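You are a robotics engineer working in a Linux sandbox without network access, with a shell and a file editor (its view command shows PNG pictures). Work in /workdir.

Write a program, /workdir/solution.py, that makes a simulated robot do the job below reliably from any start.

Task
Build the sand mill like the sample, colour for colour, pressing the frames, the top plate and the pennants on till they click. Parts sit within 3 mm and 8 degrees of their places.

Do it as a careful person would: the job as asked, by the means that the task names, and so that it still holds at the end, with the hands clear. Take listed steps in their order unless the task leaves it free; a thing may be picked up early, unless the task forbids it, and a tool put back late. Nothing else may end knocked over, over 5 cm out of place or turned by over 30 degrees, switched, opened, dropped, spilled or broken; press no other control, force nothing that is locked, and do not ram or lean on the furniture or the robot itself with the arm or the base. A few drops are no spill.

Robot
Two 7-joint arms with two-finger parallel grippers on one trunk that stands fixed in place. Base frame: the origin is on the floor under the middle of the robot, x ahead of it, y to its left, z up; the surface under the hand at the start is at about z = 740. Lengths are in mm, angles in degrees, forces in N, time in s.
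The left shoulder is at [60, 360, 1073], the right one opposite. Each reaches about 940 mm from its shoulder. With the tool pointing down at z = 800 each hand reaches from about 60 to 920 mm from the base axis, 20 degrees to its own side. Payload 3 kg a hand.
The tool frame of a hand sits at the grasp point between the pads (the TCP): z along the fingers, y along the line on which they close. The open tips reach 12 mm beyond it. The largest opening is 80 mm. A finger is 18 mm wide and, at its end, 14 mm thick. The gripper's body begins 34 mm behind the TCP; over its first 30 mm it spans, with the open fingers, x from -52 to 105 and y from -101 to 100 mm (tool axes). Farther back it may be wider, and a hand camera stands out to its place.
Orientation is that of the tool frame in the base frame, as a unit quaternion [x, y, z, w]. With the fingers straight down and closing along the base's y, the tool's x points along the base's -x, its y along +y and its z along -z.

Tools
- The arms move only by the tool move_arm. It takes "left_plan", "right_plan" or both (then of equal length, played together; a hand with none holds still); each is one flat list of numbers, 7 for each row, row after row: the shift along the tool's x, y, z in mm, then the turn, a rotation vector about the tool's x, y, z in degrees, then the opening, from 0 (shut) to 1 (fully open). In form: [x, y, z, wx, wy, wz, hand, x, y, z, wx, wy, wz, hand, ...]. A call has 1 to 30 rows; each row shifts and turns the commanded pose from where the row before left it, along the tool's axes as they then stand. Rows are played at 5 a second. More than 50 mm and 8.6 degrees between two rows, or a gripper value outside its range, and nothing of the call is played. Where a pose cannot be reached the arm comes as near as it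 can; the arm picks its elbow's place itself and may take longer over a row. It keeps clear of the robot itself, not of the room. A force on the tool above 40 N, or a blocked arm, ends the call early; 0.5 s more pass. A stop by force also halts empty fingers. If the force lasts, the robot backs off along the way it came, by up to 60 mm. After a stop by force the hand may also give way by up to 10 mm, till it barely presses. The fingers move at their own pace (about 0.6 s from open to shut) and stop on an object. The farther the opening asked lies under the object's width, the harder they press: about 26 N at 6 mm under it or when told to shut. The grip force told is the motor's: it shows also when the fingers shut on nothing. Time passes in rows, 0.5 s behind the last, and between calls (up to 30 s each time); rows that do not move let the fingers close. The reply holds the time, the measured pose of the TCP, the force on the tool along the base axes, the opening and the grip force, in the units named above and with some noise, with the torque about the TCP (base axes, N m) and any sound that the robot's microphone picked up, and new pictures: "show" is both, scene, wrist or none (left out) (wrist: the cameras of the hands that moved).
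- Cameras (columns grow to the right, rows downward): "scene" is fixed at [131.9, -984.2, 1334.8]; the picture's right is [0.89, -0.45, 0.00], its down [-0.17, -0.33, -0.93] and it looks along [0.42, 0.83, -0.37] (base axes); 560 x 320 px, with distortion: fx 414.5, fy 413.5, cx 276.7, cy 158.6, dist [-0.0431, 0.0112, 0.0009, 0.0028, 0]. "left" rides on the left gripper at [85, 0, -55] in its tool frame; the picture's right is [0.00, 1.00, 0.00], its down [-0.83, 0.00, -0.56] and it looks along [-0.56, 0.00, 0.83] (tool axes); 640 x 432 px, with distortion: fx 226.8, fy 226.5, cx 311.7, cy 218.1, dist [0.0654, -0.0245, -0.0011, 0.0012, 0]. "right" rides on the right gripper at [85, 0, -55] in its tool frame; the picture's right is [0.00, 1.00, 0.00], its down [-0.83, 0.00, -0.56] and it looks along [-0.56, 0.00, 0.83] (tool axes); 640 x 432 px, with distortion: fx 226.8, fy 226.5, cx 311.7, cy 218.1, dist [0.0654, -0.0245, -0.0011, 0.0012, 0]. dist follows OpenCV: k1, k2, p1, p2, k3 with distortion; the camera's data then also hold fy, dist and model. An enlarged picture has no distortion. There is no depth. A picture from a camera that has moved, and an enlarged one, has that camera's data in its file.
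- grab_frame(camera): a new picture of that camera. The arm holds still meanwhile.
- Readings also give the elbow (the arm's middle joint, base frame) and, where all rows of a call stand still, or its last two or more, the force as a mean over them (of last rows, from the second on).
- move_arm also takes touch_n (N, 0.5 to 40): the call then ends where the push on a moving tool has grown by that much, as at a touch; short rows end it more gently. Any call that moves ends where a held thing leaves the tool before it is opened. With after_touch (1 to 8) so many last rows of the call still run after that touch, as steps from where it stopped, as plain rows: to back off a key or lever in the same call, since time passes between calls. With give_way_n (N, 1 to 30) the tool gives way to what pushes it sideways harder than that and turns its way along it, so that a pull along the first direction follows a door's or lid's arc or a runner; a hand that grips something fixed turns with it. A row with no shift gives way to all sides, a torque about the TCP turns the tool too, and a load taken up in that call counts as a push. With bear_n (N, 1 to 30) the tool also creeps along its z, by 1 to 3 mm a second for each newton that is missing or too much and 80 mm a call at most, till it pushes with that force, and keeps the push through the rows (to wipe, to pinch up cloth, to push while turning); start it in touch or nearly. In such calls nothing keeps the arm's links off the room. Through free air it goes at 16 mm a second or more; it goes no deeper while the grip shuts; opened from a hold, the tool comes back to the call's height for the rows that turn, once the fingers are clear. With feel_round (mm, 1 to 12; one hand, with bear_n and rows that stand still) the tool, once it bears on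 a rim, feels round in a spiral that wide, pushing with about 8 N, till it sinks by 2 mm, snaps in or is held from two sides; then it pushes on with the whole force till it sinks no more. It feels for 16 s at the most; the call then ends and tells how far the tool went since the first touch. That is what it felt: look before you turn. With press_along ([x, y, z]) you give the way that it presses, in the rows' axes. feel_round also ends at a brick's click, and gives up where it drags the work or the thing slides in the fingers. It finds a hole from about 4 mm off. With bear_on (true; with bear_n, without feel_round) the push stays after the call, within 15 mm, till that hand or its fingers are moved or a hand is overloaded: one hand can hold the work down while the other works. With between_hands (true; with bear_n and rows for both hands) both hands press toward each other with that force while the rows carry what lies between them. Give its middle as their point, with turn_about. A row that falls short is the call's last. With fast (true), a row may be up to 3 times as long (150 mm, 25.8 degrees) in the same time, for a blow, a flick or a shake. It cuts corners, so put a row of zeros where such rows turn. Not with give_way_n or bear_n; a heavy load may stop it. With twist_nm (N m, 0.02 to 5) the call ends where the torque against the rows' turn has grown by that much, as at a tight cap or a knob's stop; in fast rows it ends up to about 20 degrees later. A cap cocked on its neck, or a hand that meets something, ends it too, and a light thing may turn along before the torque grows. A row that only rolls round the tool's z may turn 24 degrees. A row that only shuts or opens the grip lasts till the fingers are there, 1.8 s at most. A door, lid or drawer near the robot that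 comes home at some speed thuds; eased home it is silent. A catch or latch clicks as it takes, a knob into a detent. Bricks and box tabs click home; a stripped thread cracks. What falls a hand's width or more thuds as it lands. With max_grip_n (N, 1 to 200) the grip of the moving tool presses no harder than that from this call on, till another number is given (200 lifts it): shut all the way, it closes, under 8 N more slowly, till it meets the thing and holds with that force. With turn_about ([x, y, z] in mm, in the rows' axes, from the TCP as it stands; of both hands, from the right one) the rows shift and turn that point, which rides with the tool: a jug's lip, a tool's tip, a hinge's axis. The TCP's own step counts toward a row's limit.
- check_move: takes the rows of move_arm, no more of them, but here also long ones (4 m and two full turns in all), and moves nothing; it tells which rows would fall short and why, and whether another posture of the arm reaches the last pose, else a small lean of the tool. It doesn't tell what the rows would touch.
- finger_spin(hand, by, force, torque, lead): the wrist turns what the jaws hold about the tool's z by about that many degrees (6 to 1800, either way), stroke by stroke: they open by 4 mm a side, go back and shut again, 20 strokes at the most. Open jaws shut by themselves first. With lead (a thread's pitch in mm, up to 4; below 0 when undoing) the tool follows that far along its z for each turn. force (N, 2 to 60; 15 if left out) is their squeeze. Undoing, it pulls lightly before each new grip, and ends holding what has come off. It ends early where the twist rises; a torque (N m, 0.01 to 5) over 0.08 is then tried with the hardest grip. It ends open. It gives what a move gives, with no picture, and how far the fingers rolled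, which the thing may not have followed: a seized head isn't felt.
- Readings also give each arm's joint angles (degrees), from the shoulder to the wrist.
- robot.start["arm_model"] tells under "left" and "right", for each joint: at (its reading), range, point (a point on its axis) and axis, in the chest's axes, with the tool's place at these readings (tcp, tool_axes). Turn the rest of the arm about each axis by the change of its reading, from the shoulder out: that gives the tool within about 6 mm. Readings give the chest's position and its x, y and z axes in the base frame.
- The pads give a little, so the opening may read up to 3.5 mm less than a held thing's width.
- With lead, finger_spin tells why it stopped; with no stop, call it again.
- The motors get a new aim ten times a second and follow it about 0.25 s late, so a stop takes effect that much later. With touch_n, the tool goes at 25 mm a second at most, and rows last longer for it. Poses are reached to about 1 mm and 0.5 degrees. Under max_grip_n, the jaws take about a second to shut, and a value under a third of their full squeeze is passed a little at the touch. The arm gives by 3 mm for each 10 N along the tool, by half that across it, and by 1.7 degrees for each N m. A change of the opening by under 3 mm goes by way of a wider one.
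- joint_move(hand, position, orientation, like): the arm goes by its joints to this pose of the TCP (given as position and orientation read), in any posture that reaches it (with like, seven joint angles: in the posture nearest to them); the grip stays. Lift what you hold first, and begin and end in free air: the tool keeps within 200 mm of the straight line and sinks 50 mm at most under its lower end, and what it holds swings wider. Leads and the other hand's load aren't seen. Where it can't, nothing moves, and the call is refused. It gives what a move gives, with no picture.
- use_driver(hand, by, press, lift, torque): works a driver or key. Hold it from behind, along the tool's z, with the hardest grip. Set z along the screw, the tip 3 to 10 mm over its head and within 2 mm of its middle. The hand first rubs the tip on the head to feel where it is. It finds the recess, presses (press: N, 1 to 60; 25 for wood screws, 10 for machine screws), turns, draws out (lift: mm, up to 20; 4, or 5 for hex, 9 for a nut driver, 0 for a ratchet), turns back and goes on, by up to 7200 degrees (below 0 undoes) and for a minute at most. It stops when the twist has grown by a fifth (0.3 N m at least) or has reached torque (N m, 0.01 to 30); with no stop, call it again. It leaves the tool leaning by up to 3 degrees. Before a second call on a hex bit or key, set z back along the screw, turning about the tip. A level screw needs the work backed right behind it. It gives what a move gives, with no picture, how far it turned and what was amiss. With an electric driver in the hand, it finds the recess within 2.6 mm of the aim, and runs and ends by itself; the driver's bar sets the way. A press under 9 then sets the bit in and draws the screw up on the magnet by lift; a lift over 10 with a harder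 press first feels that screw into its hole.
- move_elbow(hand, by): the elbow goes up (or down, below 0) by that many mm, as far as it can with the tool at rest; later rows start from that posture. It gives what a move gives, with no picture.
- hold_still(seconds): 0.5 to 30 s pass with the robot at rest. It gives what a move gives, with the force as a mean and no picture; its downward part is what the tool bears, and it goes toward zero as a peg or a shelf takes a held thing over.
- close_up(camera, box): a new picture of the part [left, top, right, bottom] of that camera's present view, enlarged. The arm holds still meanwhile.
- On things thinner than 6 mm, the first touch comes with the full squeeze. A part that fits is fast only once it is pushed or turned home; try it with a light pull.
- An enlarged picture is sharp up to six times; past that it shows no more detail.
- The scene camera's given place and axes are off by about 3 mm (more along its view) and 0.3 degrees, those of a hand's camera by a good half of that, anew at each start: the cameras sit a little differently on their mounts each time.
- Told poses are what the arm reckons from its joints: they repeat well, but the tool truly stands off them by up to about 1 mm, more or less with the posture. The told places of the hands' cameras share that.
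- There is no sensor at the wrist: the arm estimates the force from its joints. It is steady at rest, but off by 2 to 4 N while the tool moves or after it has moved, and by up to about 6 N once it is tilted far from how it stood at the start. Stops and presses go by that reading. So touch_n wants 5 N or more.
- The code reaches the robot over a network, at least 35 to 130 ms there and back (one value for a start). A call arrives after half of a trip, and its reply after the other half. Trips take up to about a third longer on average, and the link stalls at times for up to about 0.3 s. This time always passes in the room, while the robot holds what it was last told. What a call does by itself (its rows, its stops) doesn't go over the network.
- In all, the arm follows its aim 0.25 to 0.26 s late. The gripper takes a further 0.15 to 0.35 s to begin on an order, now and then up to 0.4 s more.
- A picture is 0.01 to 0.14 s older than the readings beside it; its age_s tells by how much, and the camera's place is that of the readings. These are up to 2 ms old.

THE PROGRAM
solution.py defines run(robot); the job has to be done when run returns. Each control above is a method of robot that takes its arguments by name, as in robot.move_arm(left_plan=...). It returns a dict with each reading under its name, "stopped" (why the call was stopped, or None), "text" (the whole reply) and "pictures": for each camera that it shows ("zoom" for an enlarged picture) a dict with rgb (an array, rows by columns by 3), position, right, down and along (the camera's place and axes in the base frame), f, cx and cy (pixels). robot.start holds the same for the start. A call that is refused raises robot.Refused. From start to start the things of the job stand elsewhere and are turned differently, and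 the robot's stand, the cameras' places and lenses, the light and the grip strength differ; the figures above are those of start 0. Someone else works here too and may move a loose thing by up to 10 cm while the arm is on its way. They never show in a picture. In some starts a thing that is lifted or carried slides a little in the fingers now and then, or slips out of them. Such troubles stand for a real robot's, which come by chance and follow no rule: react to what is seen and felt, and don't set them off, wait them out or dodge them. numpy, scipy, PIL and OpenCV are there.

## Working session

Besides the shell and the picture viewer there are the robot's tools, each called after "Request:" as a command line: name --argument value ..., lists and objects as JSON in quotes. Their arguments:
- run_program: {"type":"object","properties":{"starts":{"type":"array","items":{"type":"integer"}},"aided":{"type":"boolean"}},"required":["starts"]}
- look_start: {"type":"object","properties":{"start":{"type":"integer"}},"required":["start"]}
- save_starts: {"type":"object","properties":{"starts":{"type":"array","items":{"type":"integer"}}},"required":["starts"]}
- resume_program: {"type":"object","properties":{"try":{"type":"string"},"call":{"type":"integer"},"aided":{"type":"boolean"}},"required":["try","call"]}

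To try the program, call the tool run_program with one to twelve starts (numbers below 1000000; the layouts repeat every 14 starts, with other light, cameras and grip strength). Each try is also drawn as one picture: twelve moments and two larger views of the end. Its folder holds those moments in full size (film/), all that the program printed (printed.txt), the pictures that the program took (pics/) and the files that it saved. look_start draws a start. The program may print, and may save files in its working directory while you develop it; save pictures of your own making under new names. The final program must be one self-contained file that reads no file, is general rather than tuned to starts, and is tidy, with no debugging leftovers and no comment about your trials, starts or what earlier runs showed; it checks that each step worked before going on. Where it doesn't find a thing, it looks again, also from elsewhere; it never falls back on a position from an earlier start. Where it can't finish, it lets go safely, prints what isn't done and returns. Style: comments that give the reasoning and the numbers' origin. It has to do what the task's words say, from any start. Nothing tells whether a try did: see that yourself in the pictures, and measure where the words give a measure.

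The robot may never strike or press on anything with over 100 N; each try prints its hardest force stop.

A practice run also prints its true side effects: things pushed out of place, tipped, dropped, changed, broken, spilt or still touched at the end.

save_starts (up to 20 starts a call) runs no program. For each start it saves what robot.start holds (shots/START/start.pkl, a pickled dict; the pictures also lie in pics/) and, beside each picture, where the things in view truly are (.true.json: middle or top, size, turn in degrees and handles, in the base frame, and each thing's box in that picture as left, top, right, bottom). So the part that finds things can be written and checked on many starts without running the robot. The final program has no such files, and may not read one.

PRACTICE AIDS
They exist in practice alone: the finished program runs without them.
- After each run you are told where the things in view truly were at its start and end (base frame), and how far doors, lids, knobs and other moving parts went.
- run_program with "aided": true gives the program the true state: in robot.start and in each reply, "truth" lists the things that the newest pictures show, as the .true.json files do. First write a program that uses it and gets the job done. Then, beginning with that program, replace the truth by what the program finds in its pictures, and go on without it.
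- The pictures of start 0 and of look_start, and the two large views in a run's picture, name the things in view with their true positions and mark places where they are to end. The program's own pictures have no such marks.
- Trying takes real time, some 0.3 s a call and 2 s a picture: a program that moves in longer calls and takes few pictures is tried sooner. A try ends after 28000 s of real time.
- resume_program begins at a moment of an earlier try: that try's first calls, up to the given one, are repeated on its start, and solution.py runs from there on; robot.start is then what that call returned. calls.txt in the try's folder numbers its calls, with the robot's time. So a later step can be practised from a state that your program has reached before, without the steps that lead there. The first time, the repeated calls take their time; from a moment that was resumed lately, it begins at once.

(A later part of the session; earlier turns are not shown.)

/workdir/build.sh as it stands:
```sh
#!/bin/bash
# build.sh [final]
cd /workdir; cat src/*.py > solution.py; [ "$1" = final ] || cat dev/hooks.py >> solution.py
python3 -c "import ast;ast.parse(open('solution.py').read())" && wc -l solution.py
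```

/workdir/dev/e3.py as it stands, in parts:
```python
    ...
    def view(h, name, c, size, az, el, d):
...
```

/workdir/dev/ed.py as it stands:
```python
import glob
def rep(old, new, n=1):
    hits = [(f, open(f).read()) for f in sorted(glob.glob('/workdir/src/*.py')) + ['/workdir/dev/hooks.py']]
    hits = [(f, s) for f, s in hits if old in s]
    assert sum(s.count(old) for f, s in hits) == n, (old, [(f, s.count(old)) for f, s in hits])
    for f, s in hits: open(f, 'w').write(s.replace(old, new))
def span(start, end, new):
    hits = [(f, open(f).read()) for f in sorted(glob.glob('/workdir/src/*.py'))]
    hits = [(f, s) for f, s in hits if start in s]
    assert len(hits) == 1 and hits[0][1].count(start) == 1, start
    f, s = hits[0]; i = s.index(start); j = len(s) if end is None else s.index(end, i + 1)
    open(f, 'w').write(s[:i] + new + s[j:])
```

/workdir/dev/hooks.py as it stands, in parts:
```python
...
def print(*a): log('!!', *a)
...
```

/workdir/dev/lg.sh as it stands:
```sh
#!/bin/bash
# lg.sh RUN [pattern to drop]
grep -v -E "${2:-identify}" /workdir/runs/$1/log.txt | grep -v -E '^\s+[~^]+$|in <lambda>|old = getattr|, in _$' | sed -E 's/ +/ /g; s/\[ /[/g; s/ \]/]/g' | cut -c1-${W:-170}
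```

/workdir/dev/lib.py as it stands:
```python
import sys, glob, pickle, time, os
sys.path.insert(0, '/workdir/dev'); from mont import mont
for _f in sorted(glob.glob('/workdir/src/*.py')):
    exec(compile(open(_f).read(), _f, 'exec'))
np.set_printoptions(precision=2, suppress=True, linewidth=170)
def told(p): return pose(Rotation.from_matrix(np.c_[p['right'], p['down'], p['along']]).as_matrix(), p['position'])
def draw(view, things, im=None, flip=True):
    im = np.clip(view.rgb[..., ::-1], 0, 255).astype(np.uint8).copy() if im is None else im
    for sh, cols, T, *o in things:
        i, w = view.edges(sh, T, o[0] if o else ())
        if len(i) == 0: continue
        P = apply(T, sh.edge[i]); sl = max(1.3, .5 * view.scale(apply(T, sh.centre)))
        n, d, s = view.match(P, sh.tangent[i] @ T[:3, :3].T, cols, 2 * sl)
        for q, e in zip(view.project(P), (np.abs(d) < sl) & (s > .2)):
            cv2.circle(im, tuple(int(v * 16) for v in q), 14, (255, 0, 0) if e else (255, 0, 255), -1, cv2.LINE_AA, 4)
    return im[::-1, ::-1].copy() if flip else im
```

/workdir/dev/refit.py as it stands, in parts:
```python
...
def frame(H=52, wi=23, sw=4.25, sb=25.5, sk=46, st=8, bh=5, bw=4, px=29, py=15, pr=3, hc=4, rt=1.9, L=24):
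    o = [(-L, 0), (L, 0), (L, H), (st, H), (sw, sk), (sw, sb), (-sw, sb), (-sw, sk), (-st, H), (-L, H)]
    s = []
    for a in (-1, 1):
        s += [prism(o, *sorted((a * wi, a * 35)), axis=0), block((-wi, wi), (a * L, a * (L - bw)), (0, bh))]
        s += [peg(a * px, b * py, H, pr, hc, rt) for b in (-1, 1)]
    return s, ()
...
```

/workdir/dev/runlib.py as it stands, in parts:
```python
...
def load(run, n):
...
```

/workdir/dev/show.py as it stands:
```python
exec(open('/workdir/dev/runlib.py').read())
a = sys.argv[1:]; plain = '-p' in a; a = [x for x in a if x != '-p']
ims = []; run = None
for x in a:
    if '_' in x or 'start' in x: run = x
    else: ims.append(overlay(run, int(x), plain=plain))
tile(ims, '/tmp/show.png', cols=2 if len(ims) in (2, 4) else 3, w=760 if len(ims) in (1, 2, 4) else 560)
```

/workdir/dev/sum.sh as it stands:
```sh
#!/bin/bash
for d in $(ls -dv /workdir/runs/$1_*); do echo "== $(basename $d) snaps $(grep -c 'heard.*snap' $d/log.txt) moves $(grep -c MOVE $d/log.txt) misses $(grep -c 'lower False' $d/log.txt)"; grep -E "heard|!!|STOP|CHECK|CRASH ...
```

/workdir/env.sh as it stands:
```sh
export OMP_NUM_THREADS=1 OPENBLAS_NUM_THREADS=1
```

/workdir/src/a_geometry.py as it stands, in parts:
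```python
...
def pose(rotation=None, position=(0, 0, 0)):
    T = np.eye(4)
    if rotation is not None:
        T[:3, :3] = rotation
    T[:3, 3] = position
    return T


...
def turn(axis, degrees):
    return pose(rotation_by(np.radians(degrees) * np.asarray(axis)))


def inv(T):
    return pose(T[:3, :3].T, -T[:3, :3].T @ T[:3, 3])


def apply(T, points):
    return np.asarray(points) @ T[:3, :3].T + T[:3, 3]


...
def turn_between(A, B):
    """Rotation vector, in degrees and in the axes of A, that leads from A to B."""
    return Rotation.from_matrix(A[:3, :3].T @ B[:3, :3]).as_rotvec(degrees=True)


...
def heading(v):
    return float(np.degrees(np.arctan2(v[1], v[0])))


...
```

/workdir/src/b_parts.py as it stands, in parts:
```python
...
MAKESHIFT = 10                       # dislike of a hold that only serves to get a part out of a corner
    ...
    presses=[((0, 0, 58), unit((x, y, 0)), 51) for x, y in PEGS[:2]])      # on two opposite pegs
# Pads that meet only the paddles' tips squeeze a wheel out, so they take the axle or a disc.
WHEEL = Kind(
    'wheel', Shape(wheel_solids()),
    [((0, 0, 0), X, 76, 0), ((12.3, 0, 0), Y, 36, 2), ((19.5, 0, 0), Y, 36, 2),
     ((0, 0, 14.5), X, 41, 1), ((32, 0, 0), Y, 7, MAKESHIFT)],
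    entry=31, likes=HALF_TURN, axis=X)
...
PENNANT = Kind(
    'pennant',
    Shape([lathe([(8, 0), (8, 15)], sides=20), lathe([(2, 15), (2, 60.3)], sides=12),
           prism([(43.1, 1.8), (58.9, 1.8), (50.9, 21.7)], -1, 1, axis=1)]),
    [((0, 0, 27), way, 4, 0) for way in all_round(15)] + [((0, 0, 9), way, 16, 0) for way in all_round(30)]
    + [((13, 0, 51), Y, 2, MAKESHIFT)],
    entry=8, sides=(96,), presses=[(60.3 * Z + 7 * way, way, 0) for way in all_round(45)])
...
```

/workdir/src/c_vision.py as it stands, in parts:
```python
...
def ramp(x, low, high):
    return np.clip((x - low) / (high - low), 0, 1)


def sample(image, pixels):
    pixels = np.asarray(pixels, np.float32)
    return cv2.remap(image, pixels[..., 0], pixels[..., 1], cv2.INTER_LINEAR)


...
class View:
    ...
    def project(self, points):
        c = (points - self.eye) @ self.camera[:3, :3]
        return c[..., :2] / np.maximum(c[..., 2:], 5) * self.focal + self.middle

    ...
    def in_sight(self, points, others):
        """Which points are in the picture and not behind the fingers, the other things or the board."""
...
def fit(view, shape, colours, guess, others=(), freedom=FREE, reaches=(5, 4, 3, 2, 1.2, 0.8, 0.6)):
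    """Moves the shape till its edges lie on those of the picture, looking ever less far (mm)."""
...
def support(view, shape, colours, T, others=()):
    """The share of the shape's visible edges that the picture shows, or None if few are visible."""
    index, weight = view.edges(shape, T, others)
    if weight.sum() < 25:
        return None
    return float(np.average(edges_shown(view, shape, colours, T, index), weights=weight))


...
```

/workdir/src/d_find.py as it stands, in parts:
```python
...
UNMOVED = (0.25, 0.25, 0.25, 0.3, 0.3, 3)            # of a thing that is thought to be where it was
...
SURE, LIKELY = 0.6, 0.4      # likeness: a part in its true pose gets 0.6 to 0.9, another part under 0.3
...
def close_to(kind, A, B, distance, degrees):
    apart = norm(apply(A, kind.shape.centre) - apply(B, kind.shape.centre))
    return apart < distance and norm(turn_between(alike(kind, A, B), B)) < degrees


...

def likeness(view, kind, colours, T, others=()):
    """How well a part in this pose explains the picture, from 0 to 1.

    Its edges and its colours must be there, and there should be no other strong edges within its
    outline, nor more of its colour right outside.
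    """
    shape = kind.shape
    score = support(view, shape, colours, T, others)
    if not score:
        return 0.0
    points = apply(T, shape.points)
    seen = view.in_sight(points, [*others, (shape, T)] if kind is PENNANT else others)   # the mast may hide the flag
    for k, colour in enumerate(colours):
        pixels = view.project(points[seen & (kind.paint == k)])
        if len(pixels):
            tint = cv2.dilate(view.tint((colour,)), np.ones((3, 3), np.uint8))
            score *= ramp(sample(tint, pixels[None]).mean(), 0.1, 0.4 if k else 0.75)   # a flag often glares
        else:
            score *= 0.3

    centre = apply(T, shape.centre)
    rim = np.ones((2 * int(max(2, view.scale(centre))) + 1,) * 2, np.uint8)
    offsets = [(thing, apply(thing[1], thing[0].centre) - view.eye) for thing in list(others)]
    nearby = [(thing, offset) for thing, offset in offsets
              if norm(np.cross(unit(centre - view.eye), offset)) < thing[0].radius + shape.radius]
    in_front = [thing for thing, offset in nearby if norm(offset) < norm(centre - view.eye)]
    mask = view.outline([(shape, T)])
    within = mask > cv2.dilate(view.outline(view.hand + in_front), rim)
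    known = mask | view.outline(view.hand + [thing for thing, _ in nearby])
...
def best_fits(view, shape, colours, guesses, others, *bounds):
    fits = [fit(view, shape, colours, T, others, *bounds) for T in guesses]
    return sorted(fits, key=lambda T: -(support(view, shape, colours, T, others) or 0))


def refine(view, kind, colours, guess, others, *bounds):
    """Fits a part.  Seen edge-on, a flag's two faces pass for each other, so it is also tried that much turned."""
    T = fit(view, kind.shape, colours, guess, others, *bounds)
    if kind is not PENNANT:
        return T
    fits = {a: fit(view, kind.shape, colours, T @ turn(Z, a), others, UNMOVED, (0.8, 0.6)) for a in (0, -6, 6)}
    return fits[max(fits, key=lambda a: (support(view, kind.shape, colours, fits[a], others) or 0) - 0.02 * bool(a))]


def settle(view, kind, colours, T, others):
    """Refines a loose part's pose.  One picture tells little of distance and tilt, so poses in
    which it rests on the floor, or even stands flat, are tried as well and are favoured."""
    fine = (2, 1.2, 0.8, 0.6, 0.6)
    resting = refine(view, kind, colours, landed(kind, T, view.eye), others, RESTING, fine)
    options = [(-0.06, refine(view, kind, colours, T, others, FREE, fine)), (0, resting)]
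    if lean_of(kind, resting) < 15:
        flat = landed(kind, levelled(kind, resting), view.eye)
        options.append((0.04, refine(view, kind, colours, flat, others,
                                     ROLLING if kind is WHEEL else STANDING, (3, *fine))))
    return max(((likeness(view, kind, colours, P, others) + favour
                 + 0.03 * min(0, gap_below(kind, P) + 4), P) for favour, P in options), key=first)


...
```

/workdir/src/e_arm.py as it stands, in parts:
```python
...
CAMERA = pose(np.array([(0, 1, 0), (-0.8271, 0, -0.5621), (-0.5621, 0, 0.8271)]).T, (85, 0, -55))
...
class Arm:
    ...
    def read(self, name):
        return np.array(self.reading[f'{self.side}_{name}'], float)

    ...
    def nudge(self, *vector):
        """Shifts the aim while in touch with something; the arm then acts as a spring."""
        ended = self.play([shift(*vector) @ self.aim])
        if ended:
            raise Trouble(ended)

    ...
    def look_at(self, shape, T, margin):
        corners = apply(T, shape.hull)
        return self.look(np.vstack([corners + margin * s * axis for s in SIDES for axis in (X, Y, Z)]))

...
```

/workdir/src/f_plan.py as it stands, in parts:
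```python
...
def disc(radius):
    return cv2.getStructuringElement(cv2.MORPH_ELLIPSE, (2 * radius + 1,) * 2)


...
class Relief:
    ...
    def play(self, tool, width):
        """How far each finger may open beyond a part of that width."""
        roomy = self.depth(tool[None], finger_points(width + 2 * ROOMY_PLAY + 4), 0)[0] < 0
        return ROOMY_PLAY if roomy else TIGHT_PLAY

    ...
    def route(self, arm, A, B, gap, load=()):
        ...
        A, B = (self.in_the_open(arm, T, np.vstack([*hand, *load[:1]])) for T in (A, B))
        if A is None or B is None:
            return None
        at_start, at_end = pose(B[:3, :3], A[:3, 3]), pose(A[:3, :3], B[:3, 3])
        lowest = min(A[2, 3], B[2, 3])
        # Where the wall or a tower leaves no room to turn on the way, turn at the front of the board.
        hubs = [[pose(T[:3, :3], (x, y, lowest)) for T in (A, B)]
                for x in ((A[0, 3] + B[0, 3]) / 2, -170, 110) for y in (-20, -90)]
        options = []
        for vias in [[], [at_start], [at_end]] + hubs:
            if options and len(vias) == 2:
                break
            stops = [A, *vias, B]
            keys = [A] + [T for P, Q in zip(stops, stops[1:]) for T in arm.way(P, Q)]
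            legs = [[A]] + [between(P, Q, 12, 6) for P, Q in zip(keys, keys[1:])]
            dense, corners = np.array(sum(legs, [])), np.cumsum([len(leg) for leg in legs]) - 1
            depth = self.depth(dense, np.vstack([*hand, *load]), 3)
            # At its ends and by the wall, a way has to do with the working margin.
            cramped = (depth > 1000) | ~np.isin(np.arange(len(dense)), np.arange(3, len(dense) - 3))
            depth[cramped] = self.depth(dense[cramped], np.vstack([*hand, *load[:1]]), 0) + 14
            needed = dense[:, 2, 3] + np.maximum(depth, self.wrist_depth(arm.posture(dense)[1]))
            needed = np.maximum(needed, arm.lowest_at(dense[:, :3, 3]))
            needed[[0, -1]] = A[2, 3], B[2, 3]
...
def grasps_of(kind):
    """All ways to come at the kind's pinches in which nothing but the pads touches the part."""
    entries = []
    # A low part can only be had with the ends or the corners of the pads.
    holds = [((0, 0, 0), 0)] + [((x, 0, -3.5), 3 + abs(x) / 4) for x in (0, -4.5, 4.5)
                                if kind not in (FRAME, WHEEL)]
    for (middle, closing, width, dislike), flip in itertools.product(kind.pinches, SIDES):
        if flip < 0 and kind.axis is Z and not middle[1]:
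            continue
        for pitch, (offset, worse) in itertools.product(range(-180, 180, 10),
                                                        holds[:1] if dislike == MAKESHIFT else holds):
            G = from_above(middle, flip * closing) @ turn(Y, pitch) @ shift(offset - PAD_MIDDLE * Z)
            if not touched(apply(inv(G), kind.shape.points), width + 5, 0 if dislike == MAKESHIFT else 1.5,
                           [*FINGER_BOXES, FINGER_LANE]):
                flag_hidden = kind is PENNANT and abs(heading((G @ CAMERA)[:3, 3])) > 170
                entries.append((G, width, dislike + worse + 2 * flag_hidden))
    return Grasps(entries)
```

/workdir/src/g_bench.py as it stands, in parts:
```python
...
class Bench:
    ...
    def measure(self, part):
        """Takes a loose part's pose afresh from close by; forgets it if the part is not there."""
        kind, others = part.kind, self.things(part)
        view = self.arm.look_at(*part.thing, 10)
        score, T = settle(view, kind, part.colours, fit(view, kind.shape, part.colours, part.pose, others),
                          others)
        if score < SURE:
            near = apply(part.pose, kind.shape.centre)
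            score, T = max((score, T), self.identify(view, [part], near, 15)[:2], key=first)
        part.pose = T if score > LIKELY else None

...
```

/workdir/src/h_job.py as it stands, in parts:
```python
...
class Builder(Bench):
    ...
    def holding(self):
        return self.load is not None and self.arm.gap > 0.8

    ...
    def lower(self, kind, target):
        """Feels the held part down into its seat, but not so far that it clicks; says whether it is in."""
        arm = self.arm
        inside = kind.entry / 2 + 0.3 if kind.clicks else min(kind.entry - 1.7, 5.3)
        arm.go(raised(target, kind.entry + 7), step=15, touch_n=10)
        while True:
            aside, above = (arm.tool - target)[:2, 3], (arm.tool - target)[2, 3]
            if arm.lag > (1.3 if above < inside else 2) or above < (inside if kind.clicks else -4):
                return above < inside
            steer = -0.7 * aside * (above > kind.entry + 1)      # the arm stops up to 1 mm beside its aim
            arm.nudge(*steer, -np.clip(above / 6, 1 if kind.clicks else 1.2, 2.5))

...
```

```bash
cd /workdir && . ./env.sh && dev/sum.sh 029 | head -40; W=200 dev/lg.sh 029_start26 'identify|short at' | sed -n '/c50[0-9] /,/c58[0-9]/p' | head -20; grep -h "MOVE.*wheel" runs/029_start{8,10,0}/log.txt | sed -E 's/ +/ /g'
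```

```text
== 029_start0 snaps 6 moves 15 misses 0
[680s c562 p107] !! The sand mill is built.
== 029_start5 snaps 6 moves 16 misses 0
[118s c78 p37] !! purple pail: it has moved
[306s c223 p61] CHECK FAILED yellow wheel
[306s c223 p61] !! yellow wheel: it does not sit right
[764s c618 p118] !! The sand mill is built.
== 029_start7 snaps 6 moves 18 misses 0
[762s c610 p119] !! The sand mill is built.
== 029_start8 snaps 6 moves 16 misses 2
[724s c600 p117] !! The sand mill is built.
== 029_start10 snaps 6 moves 15 misses 0
[650s c553 p108] !! The sand mill is built.
== 029_start26 snaps 5 moves 17 misses 2
[657s c527 p102] CHECK FAILED red pennant
[657s c527 p102] !! red pennant: it does not sit right
[766s c612 p118] !! red pennant: the fingers missed it
[951s c652 p136] !! red pennant: it was not found
[1117s c688 p155] !! red pennant: it was not found
[1305s c722 p172] !! red pennant: it was not found
[1499s c757 p189] !! red pennant: it was not found
[1566s c774 p198] !! Not done: the red pennant is not in its place
[626s c500 p97] check green sieve [0.1 0.1 -0.3] [-0.1 0.1 0.] s0.94
[626s c501 p97] MOVE red pennant seat left cost 0.2 w4 s0 [88. -92. 31.] yaw-15 pitch-0 roll-0 -> [24. 1. 220.] yaw-15 pitch0 roll-0
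[633s c505 p98] measure red pennant [86.1 -91.3 0.] y0.2 t0.1 moved[-1.5 0.9 -0.1] s0.81 err[-1. 0.3 0.2]
[640s c511 p99] held d [0. -0.1 0.1] [0.1 0. -0.1] gap 3.1 s0.00 err[-1.4 0.1 -0.7]
[645s c514 p100] held d [-0. 0.1 0.] [-0. -0. -5.9] gap 3.1 s0.00 err[-1.3 0.9 -0.3]
[645s c515 p101] base white top plate [-20.4 1.7 179.6] y-0.2 t0.0 d [-0.2 0.3 -0.] s0.83 err[-0.6 -0.2 -0.4]
[654s c523 p101] lower True off [-0.8 0.3 4.] F [1.8 -0.8 -0.4] calls 8
[657s c527 p102] check red pennant [1.1 -1. 0.2] [-0.1 -0.2 7.4] s0.89
[657s c527 p102] CHECK FAILED red pennant
[657s c527 p102] !! red pennant: it does not sit right
[675s c538 p106] check purple pail [-0.8 1.8 0.3] [-0.2 0.5 0.] s0.76
[675s c539 p107] check yellow hopper [-0.5 -0.4 -1.1] [-0.8 -0.2 0.] s0.75
[675s c540 p108] check green sieve [-0.2 -0.2 -0.6] [0. 0. 0.] s0.97
[681s c544 p108] MOVE red pennant seat right cost 1.1 w4 s0 [25. 1. 220.] yaw172 pitch10 roll-0 -> [24. 2. 220.] yaw180 pitch10 roll0
[686s c547 p109] measure red pennant [26.2 1.4 192.8] y-7.3 t1.3 moved[1.5 -0.1 3.] s0.91 err[2.5 -0.2 0.8]
[694s c553 p110] held d [0.3 0. 0.2] [-0.1 0.2 -0.6] gap 3.1 s0.82 err[3.1 -0.8 0.3]
[696s c555 p111] held d [0.1 0. 0.1] [-0. 0. -0.2] gap 3.1 s0.81 err[3.1 -0.1 0.4]
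[696s c556 p112] base white top plate [-20.3 1.1 179.3] y-0.3 t0.0 d [0.1 -0.6 -0.3] s0.93 err[-0.5 -0.8 -0.7]
[702s c561 p112] lower False off [0.2 -0.5 9.7] F [1.9 -0.2 5.5] calls 5
[704s c564 p113] held d [-0. -0. 0.1] [-0. -0. 0.] gap 3.1 s0.83 err[3.4 -0.2 0.3]
[255s c190 p56] MOVE yellow wheel seat left cost 0.3 w76 s0 [-226. 2. 22.] yaw89 pitch0 roll-0 -> [-20. 0. 56.] yaw89 pitch0 roll-0
[358s c281 p70] MOVE pink wheel seat left cost 0.7 w76 s0 [-236. -73. 22.] yaw142 pitch-0 roll0 -> [-20. -1. 108.] yaw89 pitch-0 roll0
[436s c357 p80] MOVE orange wheel ASIDE left cost 9.3 w36 s0 [-99. -21. 21.] yaw10 pitch20 roll0 -> [ 95. -104. 21.] yaw-90 pitch20 roll0
[467s c377 p84] MOVE orange wheel seat left cost 0.5 w76 s0 [ 95. -86. 21.] yaw0 pitch-0 roll0 -> [-20. -1. 159.] yaw89 pitch-0 roll0
[230s c181 p55] MOVE yellow wheel seat left cost 0.4 w76 s0 [-264. -27. 20.] yaw82 pitch0 roll-4 -> [-21. 1. 56.] yaw90 pitch0 roll-0
[308s c257 p65] MOVE pink wheel seat left cost 0.4 w76 s0 [-204. -82. 22.] yaw91 pitch-0 roll-0 -> [-21. 1. 108.] yaw90 pitch0 roll-0
[394s c332 p75] MOVE orange wheel seat left cost 6.1 w36 s0 [-140. 0. 21.] yaw0 pitch0 roll0 -> [-33. 0. 159.] yaw1 pitch0 roll0
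[218s c162 p50] MOVE yellow wheel seat left cost 0.4 w76 s0 [-228. 2. 22.] yaw90 pitch5 roll-0 -> [-20. 1. 55.] yaw90 pitch5 roll-0
[291s c236 p60] MOVE pink wheel seat left cost 0.7 w76 s0 [-239. -87. 21.] yaw143 pitch-0 roll0 -> [-20. -0. 107.] yaw89 pitch0 roll-0
[375s c314 p70] MOVE orange wheel seat left cost 6.1 w36 s0 [-140. 1. 21.] yaw-0 pitch0 roll0 -> [-32. 1. 159.] yaw-1 pitch0 roll0
```

```bash
cd /workdir && . ./env.sh && W=200 dev/lg.sh 029_start26 'identify|short at' | sed -n '/c564 /,/c65[0-9]/p' | head -24; W=200 dev/lg.sh 029_start26 'identify|short at' | grep MOVE | grep pennant; python3 dev/show.py 029_start26 99 100 109 118; python3 - <<'E'
import cv2,glob
a=cv2.imread('/tmp/show.png'); a=cv2.resize(a,None,fx=.7,fy=.7,interpolation=cv2.INTER_AREA); cv2.imwrite('/tmp/show.png',a)
E
```

```text
[704s c564 p113] held d [-0. -0. 0.1] [-0. -0. 0.] gap 3.1 s0.83 err[3.4 -0.2 0.3]
[704s c565 p114] base white top plate [-19.9 1. 179.] y-0.4 t0.0 d [0.5 -0. -0.3] s0.93 err[-0.1 -0.9 -1.]
[711s c570 p114] lower False off [-0.1 -0.3 9.5] F [0.6 0.2 4.2] calls 5
[713s c573 p115] held d [-0. 0. -0.] [0. 0. -0.1] gap 3.1 s0.83 err[3.1 -0. 0.4]
[713s c574 p116] base white top plate [-20. 1.4 179.1] y-0.4 t0.0 d [-0.2 0.4 0.1] s0.92 err[-0.2 -0.5 -0.9]
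[722s c582 p116] lower True off [0.6 0.1 3.9] F [1.9 0.5 1.4] calls 8
[726s c586 p117] check red pennant [-0.8 -0.3 0.2] [0.2 -0.1 0.9] s0.90
[741s c597 p117] heard snap
[741s c597 p117] press False left [18. 1. 264.] yaw90 pitch0 roll0 calls 4 z264.5/lag1.5/F[2 -2 2] z263.6/lag1.3/F[2 -1 3]
[750s c601 p117] MOVE red pennant ASIDE right cost 25.9 w2 s0 [326. -103. 27.] yaw-170 pitch9 roll-20 -> [-121. -95. 53.] yaw-90 pitch-60 roll0
[758s c605 p118] measure red pennant [283.8 -96.2 -4.1] y-129.8 t70.2 moved[3.1 0.9 0.5] s0.88 err[2.2 -0.5 1.1]
[766s c612 p118] !! red pennant: the fingers missed it
[777s c619 p120] measure red pennant None 
[840s c629 p123] check purple pail [-1.2 1.6 0.3] [-0.4 0.4 0.] s0.79
[840s c630 p124] check yellow hopper [-0.6 0.1 -0.2] [-0.9 -0.2 -0.] s0.78
[840s c631 p125] check green sieve [0.1 -0.1 -0.2] [-0. 0. 0.] s0.96
[951s c652 p136] !! red pennant: it was not found
[460s c374 p78] MOVE red pennant ASIDE right cost 10.7 w4 s0 [101. -8. 34.] yaw47 pitch-0 roll-0 -> [84. -90. 34.] yaw150 pitch-0 roll0
[626s c501 p97] MOVE red pennant seat left cost 0.2 w4 s0 [88. -92. 31.] yaw-15 pitch-0 roll-0 -> [24. 1. 220.] yaw-15 pitch0 roll-0
[681s c544 p108] MOVE red pennant seat right cost 1.1 w4 s0 [25. 1. 220.] yaw172 pitch10 roll-0 -> [24. 2. 220.] yaw180 pitch10 roll0
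[750s c601 p117] MOVE red pennant ASIDE right cost 25.9 w2 s0 [326. -103. 27.] yaw-170 pitch9 roll-20 -> [-121. -95. 53.] yaw-90 pitch-60 roll0
```

View /tmp/show.png

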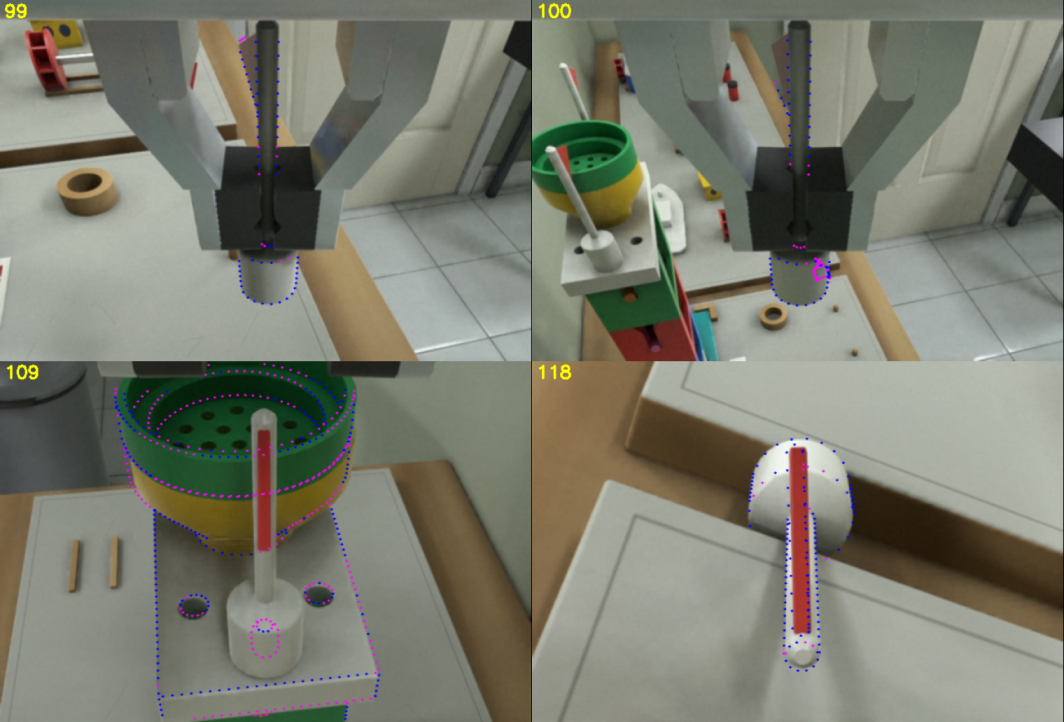

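```bash
cd /workdir && . ./env.sh && for r in 029_start10 029_start0; do W=200 dev/lg.sh $r 'identify|short at' | grep -A7 "MOVE orange wheel seat" | grep -v "MOVE white"; done;  W=200 dev/lg.sh 029_start8 'identify|short at' | grep -A7 "MOVE pink wheel seat"| head -7;  W=200 dev/lg.sh 029_start5 'identify|short at' | grep -A8 "MOVE yellow wheel seat" | head -9; grep -h "MOVE" runs/02[1-9]*/log.txt | awk '{for(i=1;i<=NF;i++) if($i ~ /^w[0-9]+$/) print $6, $i, ($0 ~ /ASIDE/ ? "aside":"seat")}' | sort | uniq -c | tr '\n' ';' | sed -E 's/ +/ /g'
```

```text
[394s c332 p75] MOVE orange wheel seat left cost 6.1 w36 s0 [-140. 0. 21.] yaw0 pitch0 roll0 -> [-33. 0. 159.] yaw1 pitch0 roll0
[400s c335 p76] measure orange wheel [-129.4 1.6 17.8] y0.7 t2.0 moved[-1.7 1.3 -0.1] s0.83 err[-0.8 0.4 -0.2]
[406s c341 p77] held d [-0.4 -0.6 -0.3] [-0. 0.5 1.8] gap 34.8 s0.76 err[-0.6 -0.3 -0.1]
[412s c344 p78] held d [0.2 0.1 -0.] [-0. 0.1 -0.1] gap 34.8 s0.87 err[-1.1 0.4 -0.6]
[412s c345 p79] base green frame [-20.9 0.7 127.1] y0.9 t0.0 d [0. 0.2 0.2] s0.85 err[-0.2 0.2 -0.9]
[431s c366 p79] lower True off [0.6 0.1 0.7] F [-0.1 0.9 6.1] calls 21
[435s c370 p80] check orange wheel [0.4 -0.3 0.9] [-0. -0.5 -0.4] s0.77
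[375s c314 p70] MOVE orange wheel seat left cost 6.1 w36 s0 [-140. 1. 21.] yaw-0 pitch0 roll0 -> [-32. 1. 159.] yaw-1 pitch0 roll0
[383s c319 p71] measure orange wheel [-129.2 2.2 17.6] y-179.9 t1.9 moved[-1.2 0.9 -0.3] s0.82 err[-1.5 0.5 -0.4]
[390s c325 p72] held d [-0.6 0. 1.3] [0. -0.2 -0.] gap 34.7 s0.88 err[-1.3 -0.3 -0.5]
[395s c328 p73] held d [0.1 0. 0.] [-0. 0.1 0.1] gap 34.7 s0.87 err[-1. -0.1 0.]
[395s c329 p74] base green frame [-19.5 0.5 127.1] y-0.4 t0.0 d [0.6 -0.9 0.1] s0.84 err[0.3 -0.1 -0.9]
[413s c350 p74] lower True off [-0. -0.1 0.6] F [1. -0.1 3.3] calls 21
[416s c354 p75] check orange wheel [2.8 -0.5 -0.8] [0. 3.6 -0.3] s0.74
[358s c281 p70] MOVE pink wheel seat left cost 0.7 w76 s0 [-236. -73. 22.] yaw142 pitch-0 roll0 -> [-20. -1. 108.] yaw89 pitch-0 roll0
[365s c284 p71] measure pink wheel [-237. -72.1 17.6] y51.8 t8.9 moved[-1. 0.9 -0.4] s0.81 err[0.8 -0.6 -0.4]
[372s c290 p72] held d [0. 0.1 1.1] [-0.3 -0. 0.1] gap 75.1 s0.65 err[0.6 -0.8 -1.2]
[376s c293 p73] held d [0.2 0.1 -0.4] [-0.2 -0. -0.2] gap 75.1 s0.76 err[-0.2 -0.4 -0.9]
[376s c294 p74] base red frame [-19.4 -0.8 75.] y-0.7 t0.0 d [0.3 0.2 -0.2] s0.80 err[-0.2 -0.5 -1.]
[394s c316 p74] lower True off [1. -0.1 0.3] F [-1.2 -0.7 5.4] calls 22
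[398s c320 p75] check pink wheel [1.5 0.1 0.5] [-0. -0. 0.2] s0.97
[268s c185 p56] MOVE yellow wheel seat left cost 0.5 w76 s0 [-228. 1. 21.] yaw90 pitch5 roll-0 -> [-20. 2. 54.] yaw90 pitch5 roll-0
[273s c188 p57] measure yellow wheel [-228.7 2.6 17.5] y0.3 t2.0 moved[-0.8 1.3 -0.3] s0.77 err[-0.4 -0.2 -0.5]
[280s c194 p58] held d [0.2 0.1 -0.1] [0.8 -0. -0.4] gap 75.1 s0.79 err[-0.1 0.2 -0.6]
[283s c196 p59] held d [0. 0. 0.] [0. -0. 0.1] gap 75.1 s0.79 err[-0.7 -0.5 -0.8]
[283s c197 p60] base blue frame [-20.7 2.8 23.] y0.1 t0.0 d [-0.7 0.6 1.7] s0.84 err[-0.4 -0.2 -1.]
[302s c219 p60] lower True off [-0.4 0.3 0.1] F [-2.6 0.2 4.6] calls 22
[306s c223 p61] check yellow wheel [-0.7 3.4 -2.9] [-0. -0.7 -1.] s0.62
[306s c223 p61] CHECK FAILED yellow wheel
[306s c223 p61] !! yellow wheel: it does not sit right
 11 frame w12 aside; 10 frame w12 seat; 2 frame w48 aside; 14 frame w48 seat; 5 frame w70 aside; 53 frame w70 seat; 25 hopper w54 seat; 3 pail w32 aside; 27 pail w32 seat; 7 pail w5 aside; 4 pan w50 aside; 26 pan w50 seat; 4 pennant w2 aside; 19 pennant w4 aside; 54 pennant w4 seat; 2 sieve w54 aside; 28 sieve w54 seat; 1 top w48 aside; 25 top w48 seat; 7 wheel w36 aside; 16 wheel w36 seat; 61 wheel w76 seat;
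```

```bash
cd /workdir && . ./env.sh && cat > dev/final.py <<'E'
"""offsets of parts from their places relative to the foot, from the last truth seen"""
exec(open('/workdir/dev/runlib.py').read())
np.set_printoptions(precision=1, suppress=True, linewidth=200)
for run in sorted(sum([glob.glob(f'/workdir/runs/{a}*') for a in sys.argv[1:]], [])):
    fs = sorted(glob.glob(run + '/v*.pkl')); T = {}
    for f in fs:
        d = pickle.load(open(f, 'rb'))
        for t in d['truth'] or []: T[t['name']] = t
    W = inv(d['work']); out = ''
    for w, fr in (('yellow', 'blue'), ('pink', 'red'), ('orange', 'green')):
        out += f" {w} {apply(W, T[w + ' mill wheel']['centre']) - apply(W, T[fr + ' frame']['centre'])}"
    print(os.path.basename(run), out)
print(T['orange mill wheel'])
E
python3 dev/final.py 029 027 026; python3 dev/show.py 029_start5 61 029_start10 78;  python3 - <<'E'
import cv2,glob
a=cv2.imread('/tmp/show.png'); a=cv2.resize(a,None,fx=.8,fy=.8,interpolation=cv2.INTER_AREA); cv2.imwrite('/tmp/show.png',a)
E
```

```text
026_start12  yellow [0. 0. 0.] pink [0. 0. 0.] orange [ 3. -0.  0.]
026_start13  yellow [-1.  0.  0.] pink [ 1. -0.  0.] orange [-1.  0.  0.]
026_start14  yellow [0. 0. 0.] pink [-1.  0.  0.] orange [-2.  0.  0.]
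026_start5  yellow [0. 0. 0.] pink [-1. -0.  0.] orange [1. 0. 0.]
026_start6  yellow [ 1. -0.  0.] pink [-1.  0.  0.] orange [0. 0. 0.]
026_start7  yellow [-257.4   73.3  -11. ] pink [-295.    10.7  -11. ] orange [  49.8 -112.   -11. ]
026_start9  yellow [0. 0. 0.] pink [0. 0. 0.] orange [-2. -0.  0.]
027_start12  yellow [ 1. -1.  0.] pink [0. 0. 0.] orange [ 2. -0.  0.]
027_start21  yellow [0. 0. 0.] pink [0. 0. 0.] orange [0. 0. 0.]
027_start26  yellow [ 0. -1.  0.] pink [0. 0. 0.] orange [1. 0. 0.]
027_start7  yellow [0. 0. 0.] pink [0. 0. 0.] orange [1.4 0.  0. ]
029_start0  yellow [-0. -1.  0.] pink [-1.  0.  0.] orange [ 2. -1.  0.]
029_start10  yellow [-0.  1.  0.] pink [1. 0. 0.] orange [3. 0. 0.]
029_start26  yellow [0. 0. 0.] pink [0. 0. 0.] orange [-1.  0.  0.]
029_start5  yellow [0. 0. 0.] pink [1. 0. 0.] orange [1. 0. 0.]
029_start7  yellow [0. 0. 0.] pink [ 0.7 -0.7  0. ] orange [1.4 0.  0. ]
029_start8  yellow [-1.  0.  0.] pink [ 2. -0.  0.] orange [0. 0. 0.]
{'name': 'orange mill wheel', 'centre': [715.0, 100.0, 909.0], 'size': [76.0, 36.0, 36.0], 'yaw': -90.0, 'tilt': 9, 'foot_top_z': [889.0, 930.0]}
```

View /tmp/show.png

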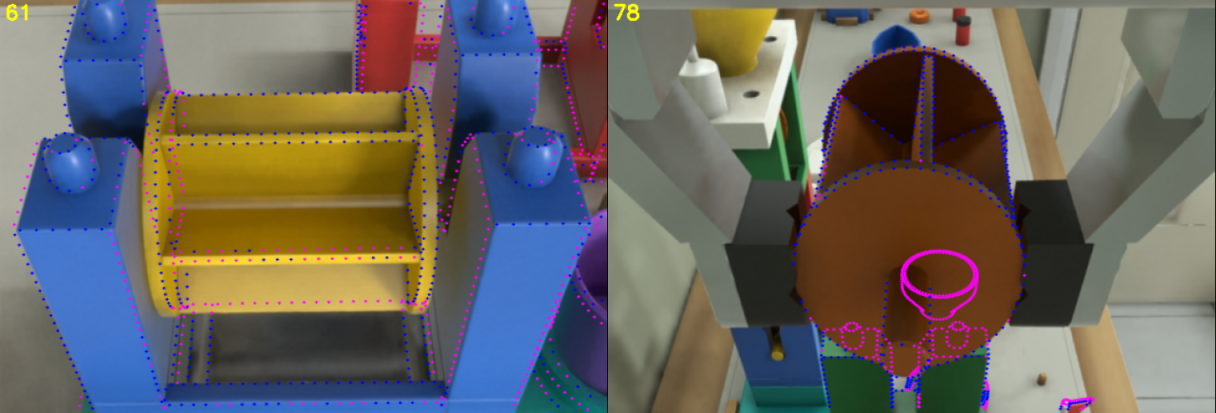

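```bash
cd /workdir && . ./env.sh && python3 - <<'E'
exec(open('dev/ed.py').read())
rep('''# Pads that meet only the paddles' tips squeeze a wheel out, so they take the axle or a disc.
''', '''# Pads that meet only the paddles' tips squeeze a wheel out, so they take the axle or a disc.  The
# axle's ends are best: held by them, the wheel is centred between the walls of its frame.
''')
rep("((12.3, 0, 0), Y, 36, 2), ((19.5, 0, 0), Y, 36, 2),", "((12.3, 0, 0), Y, 36, 8), ((19.5, 0, 0), Y, 36, 2),")
rep('''    + [((13, 0, 51), Y, 2, MAKESHIFT)],''', '''    + [((4, 0, z), Y, 4, 7) for z in (40, 52)],''')
rep('''    fits = {a: fit(view, kind.shape, colours, T @ turn(Z, a), others, UNMOVED, (0.8, 0.6)) for a in (0, -6, 6)}
    return fits[max(fits, key=lambda a: (support(view, kind.shape, colours, fits[a], others) or 0) - 0.02 * bool(a))]
''', '''    options = []
    for spin in (0, -6, 6):
        P = fit(view, kind.shape, colours, T @ turn(Z, spin), others, UNMOVED, (0.8, 0.6))
        score = (support(view, kind.shape, colours, P, others) or 0) * colours_shown(view, kind, colours, P, others)
        options.append((score - 0.02 * bool(spin), P))
    return max(options, key=first)[1]
''')
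rep('''    points = apply(T, shape.points)
    seen = view.in_sight(points, [*others, (shape, T)] if kind is PENNANT else others)   # the mast may hide the flag
    for k, colour in enumerate(colours):
        pixels = view.project(points[seen & (kind.paint == k)])
        if len(pixels):
            tint = cv2.dilate(view.tint((colour,)), np.ones((3, 3), np.uint8))
            score *= ramp(sample(tint, pixels[None]).mean(), 0.1, 0.4 if k else 0.75)   # a flag often glares
        else:
            score *= 0.3

''', '''    score *= colours_shown(view, kind, colours, T, others)
''')
rep('''def likeness(view, kind, colours, T, others=()):''', '''def colours_shown(view, kind, colours, T, others):
    """Whether each of the part's colours is where it belongs, from 0 to 1.  A flag often glares."""
    points, score = apply(T, kind.shape.points), 1.0
    seen = view.in_sight(points, [*others, (kind.shape, T)] if kind is PENNANT else others)
    for k, colour in enumerate(colours):
        pixels = view.project(points[seen & (kind.paint == k)])
        if len(pixels):
            tint = cv2.dilate(view.tint((colour,)), np.ones((3, 3), np.uint8))
            score *= ramp(sample(tint, pixels[None]).mean(), 0.1, 0.4 if k else 0.75)
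        else:
            score *= 0.3
    return score


def likeness(view, kind, colours, T, others=()):''')
rep('''                flag_hidden = kind is PENNANT and abs(heading((G @ CAMERA)[:3, 3])) > 170
                entries.append((G, width, dislike + worse + 2 * flag_hidden))
''', '''                flag_hidden = kind is PENNANT and abs(heading((G @ CAMERA)[:3, 3])) > 120
                entries.append((G, width, dislike + worse + 1.5 * flag_hidden))
''')
rep('''            steer = -0.7 * aside * (above > kind.entry + 1)      # the arm stops up to 1 mm beside its aim
            arm.nudge(*steer, ''', '''            # The arm stops up to 1 mm beside its aim; that is made up for as long as the part has play.
            free = (1, 1) if above > kind.entry + 1 else (kind is WHEEL, 0)
            arm.nudge(*(-0.7 * aside * free), ''')
rep("self.arm.gap > 0.8", "self.arm.gap > 0.5")
rep('''        view = self.arm.look_at(*part.thing, 10)
        T = refine(view, kind, part.colours, part.pose, others,
                   (1, 1, 0.3, 0.5, 0.5, 10) if kind is PENNANT else (5, 5, 1, 5, 5, 5))
''', '''        view = self.arm.look_at(*part.thing, 10)
        T = refine(view, kind, part.colours, part.pose, others, seated_freedom(kind))
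''')
rep('''def settle(view, kind, colours, T, others):''', '''def seated_freedom(kind):
    """A pennant can only turn on its peg, and a wheel may roll."""
    return (1, 1, 0.3, 0.5, 0.5, 10) if kind is PENNANT else (5, 5, 0.5, 30 if kind is WHEEL else 5, 5, 5)


def settle(view, kind, colours, T, others):''')
rep('''                          others)
        if score < SURE:
''', '''                          others)
        if close_to(kind, part.pose, part.place, 5, 30):         # on its seat, its height is known
            P = refine(view, kind, part.colours, part.pose, others, seated_freedom(kind))
            score, T = max((score, T), (likeness(view, kind, part.colours, P, others), P), key=first)
        if score < SURE:
''')
E
python3 - <<'E'
exec(open('/workdir/dev/runlib.py').read())
v,d=load('029_start5',61); p=d['parts'][4]
for fr in (seated_freedom(WHEEL),(5,5,.2,30,5,5),(5,1,.2,30,5,5)):
  for roll in (0,20,40):
    T=refine(v,WHEEL,p.colours,p.pose@turn(X,roll),d['things'](p),fr); print(fr,roll,(T-p.place)[:3,3],support(v,WHEEL.shape,p.colours,T,d['things'](p)))
for n in (99,100):
    v,d=load('029_start26',n); p=d['loadpart']; G=d['tool']@d['held']
    for fr in (UNMOVED,(5,)*6):
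        T=refine(v,PENNANT,p.colours,G,(),fr); print(n,(T-G)[:3,3],turn_between(G,T),support(v,PENNANT.shape,p.colours,T),colours_shown(v,PENNANT,p.colours,T,()))
E
```

```text
(5, 5, 0.5, 30, 5, 5) 0 [-1.28  0.36 -0.22] 0.582178621286872
(5, 5, 0.5, 30, 5, 5) 20 [-0.39  2.    0.21] 0.4391069809587914
(5, 5, 0.5, 30, 5, 5) 40 [-1.31 -0.13  0.17] 0.9241365463613798
(5, 5, 0.2, 30, 5, 5) 0 [-1.38  0.32 -0.  ] 0.5468630590525612
(5, 5, 0.2, 30, 5, 5) 20 [-0.44  2.13  0.02] 0.4312979088511342
(5, 5, 0.2, 30, 5, 5) 40 [-1.34 -0.07  0.01] 0.6119850529363179
(5, 1, 0.2, 30, 5, 5) 0 [-1.35  0.23  0.03] 0.5576579181279644
(5, 1, 0.2, 30, 5, 5) 20 [-0.44  1.74  0.09] 0.44379486656796685
(5, 1, 0.2, 30, 5, 5) 40 [-1.3   0.01  0.01] 0.6017179352910044
99 [-0.03 -0.07 -0.08] [-0.08  0.03  0.1 ] 0.8234500583585302 0.0
99 [ 0.43 -0.19 -0.66] [ 0.07  0.51 -0.11] 0.9001655786437078 0.0
100 [ 0.06  0.1  -0.02] [ 0.09 -0.04 -0.27] 0.7938616812712779 0.0
100 [ 0.65 -0.02 -0.71] [ 0.3   0.43 -0.42] 0.8882022418350943 0.0
```

```bash
cd /workdir && . ./env.sh && python3 - <<'E'
exec(open('dev/ed.py').read())
span('def seated_freedom(kind):', 'def settle(', '''def fit_seated(view, kind, colours, T, others):
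    """Fits a part in its seat, where its height is known.  A pennant may have turned, a wheel rolled."""
    if kind is PENNANT:
        return refine(view, kind, colours, T, others, (1, 1, 0.3, 0.5, 0.5, 10))
    guesses = [T @ turn(X, roll) for roll in ((0, 15, 30, 45) if kind is WHEEL else (0,))]
    return best_fits(view, kind.shape, colours, guesses, others, (5, 5, 0.7, 5, 5, 5))[0]


''')
rep("refine(view, kind, part.colours, part.pose, others, seated_freedom(kind))", "fit_seated(view, kind, part.colours, part.pose, others)", 2)
E
./build.sh
```

```text
2327 solution.py
```

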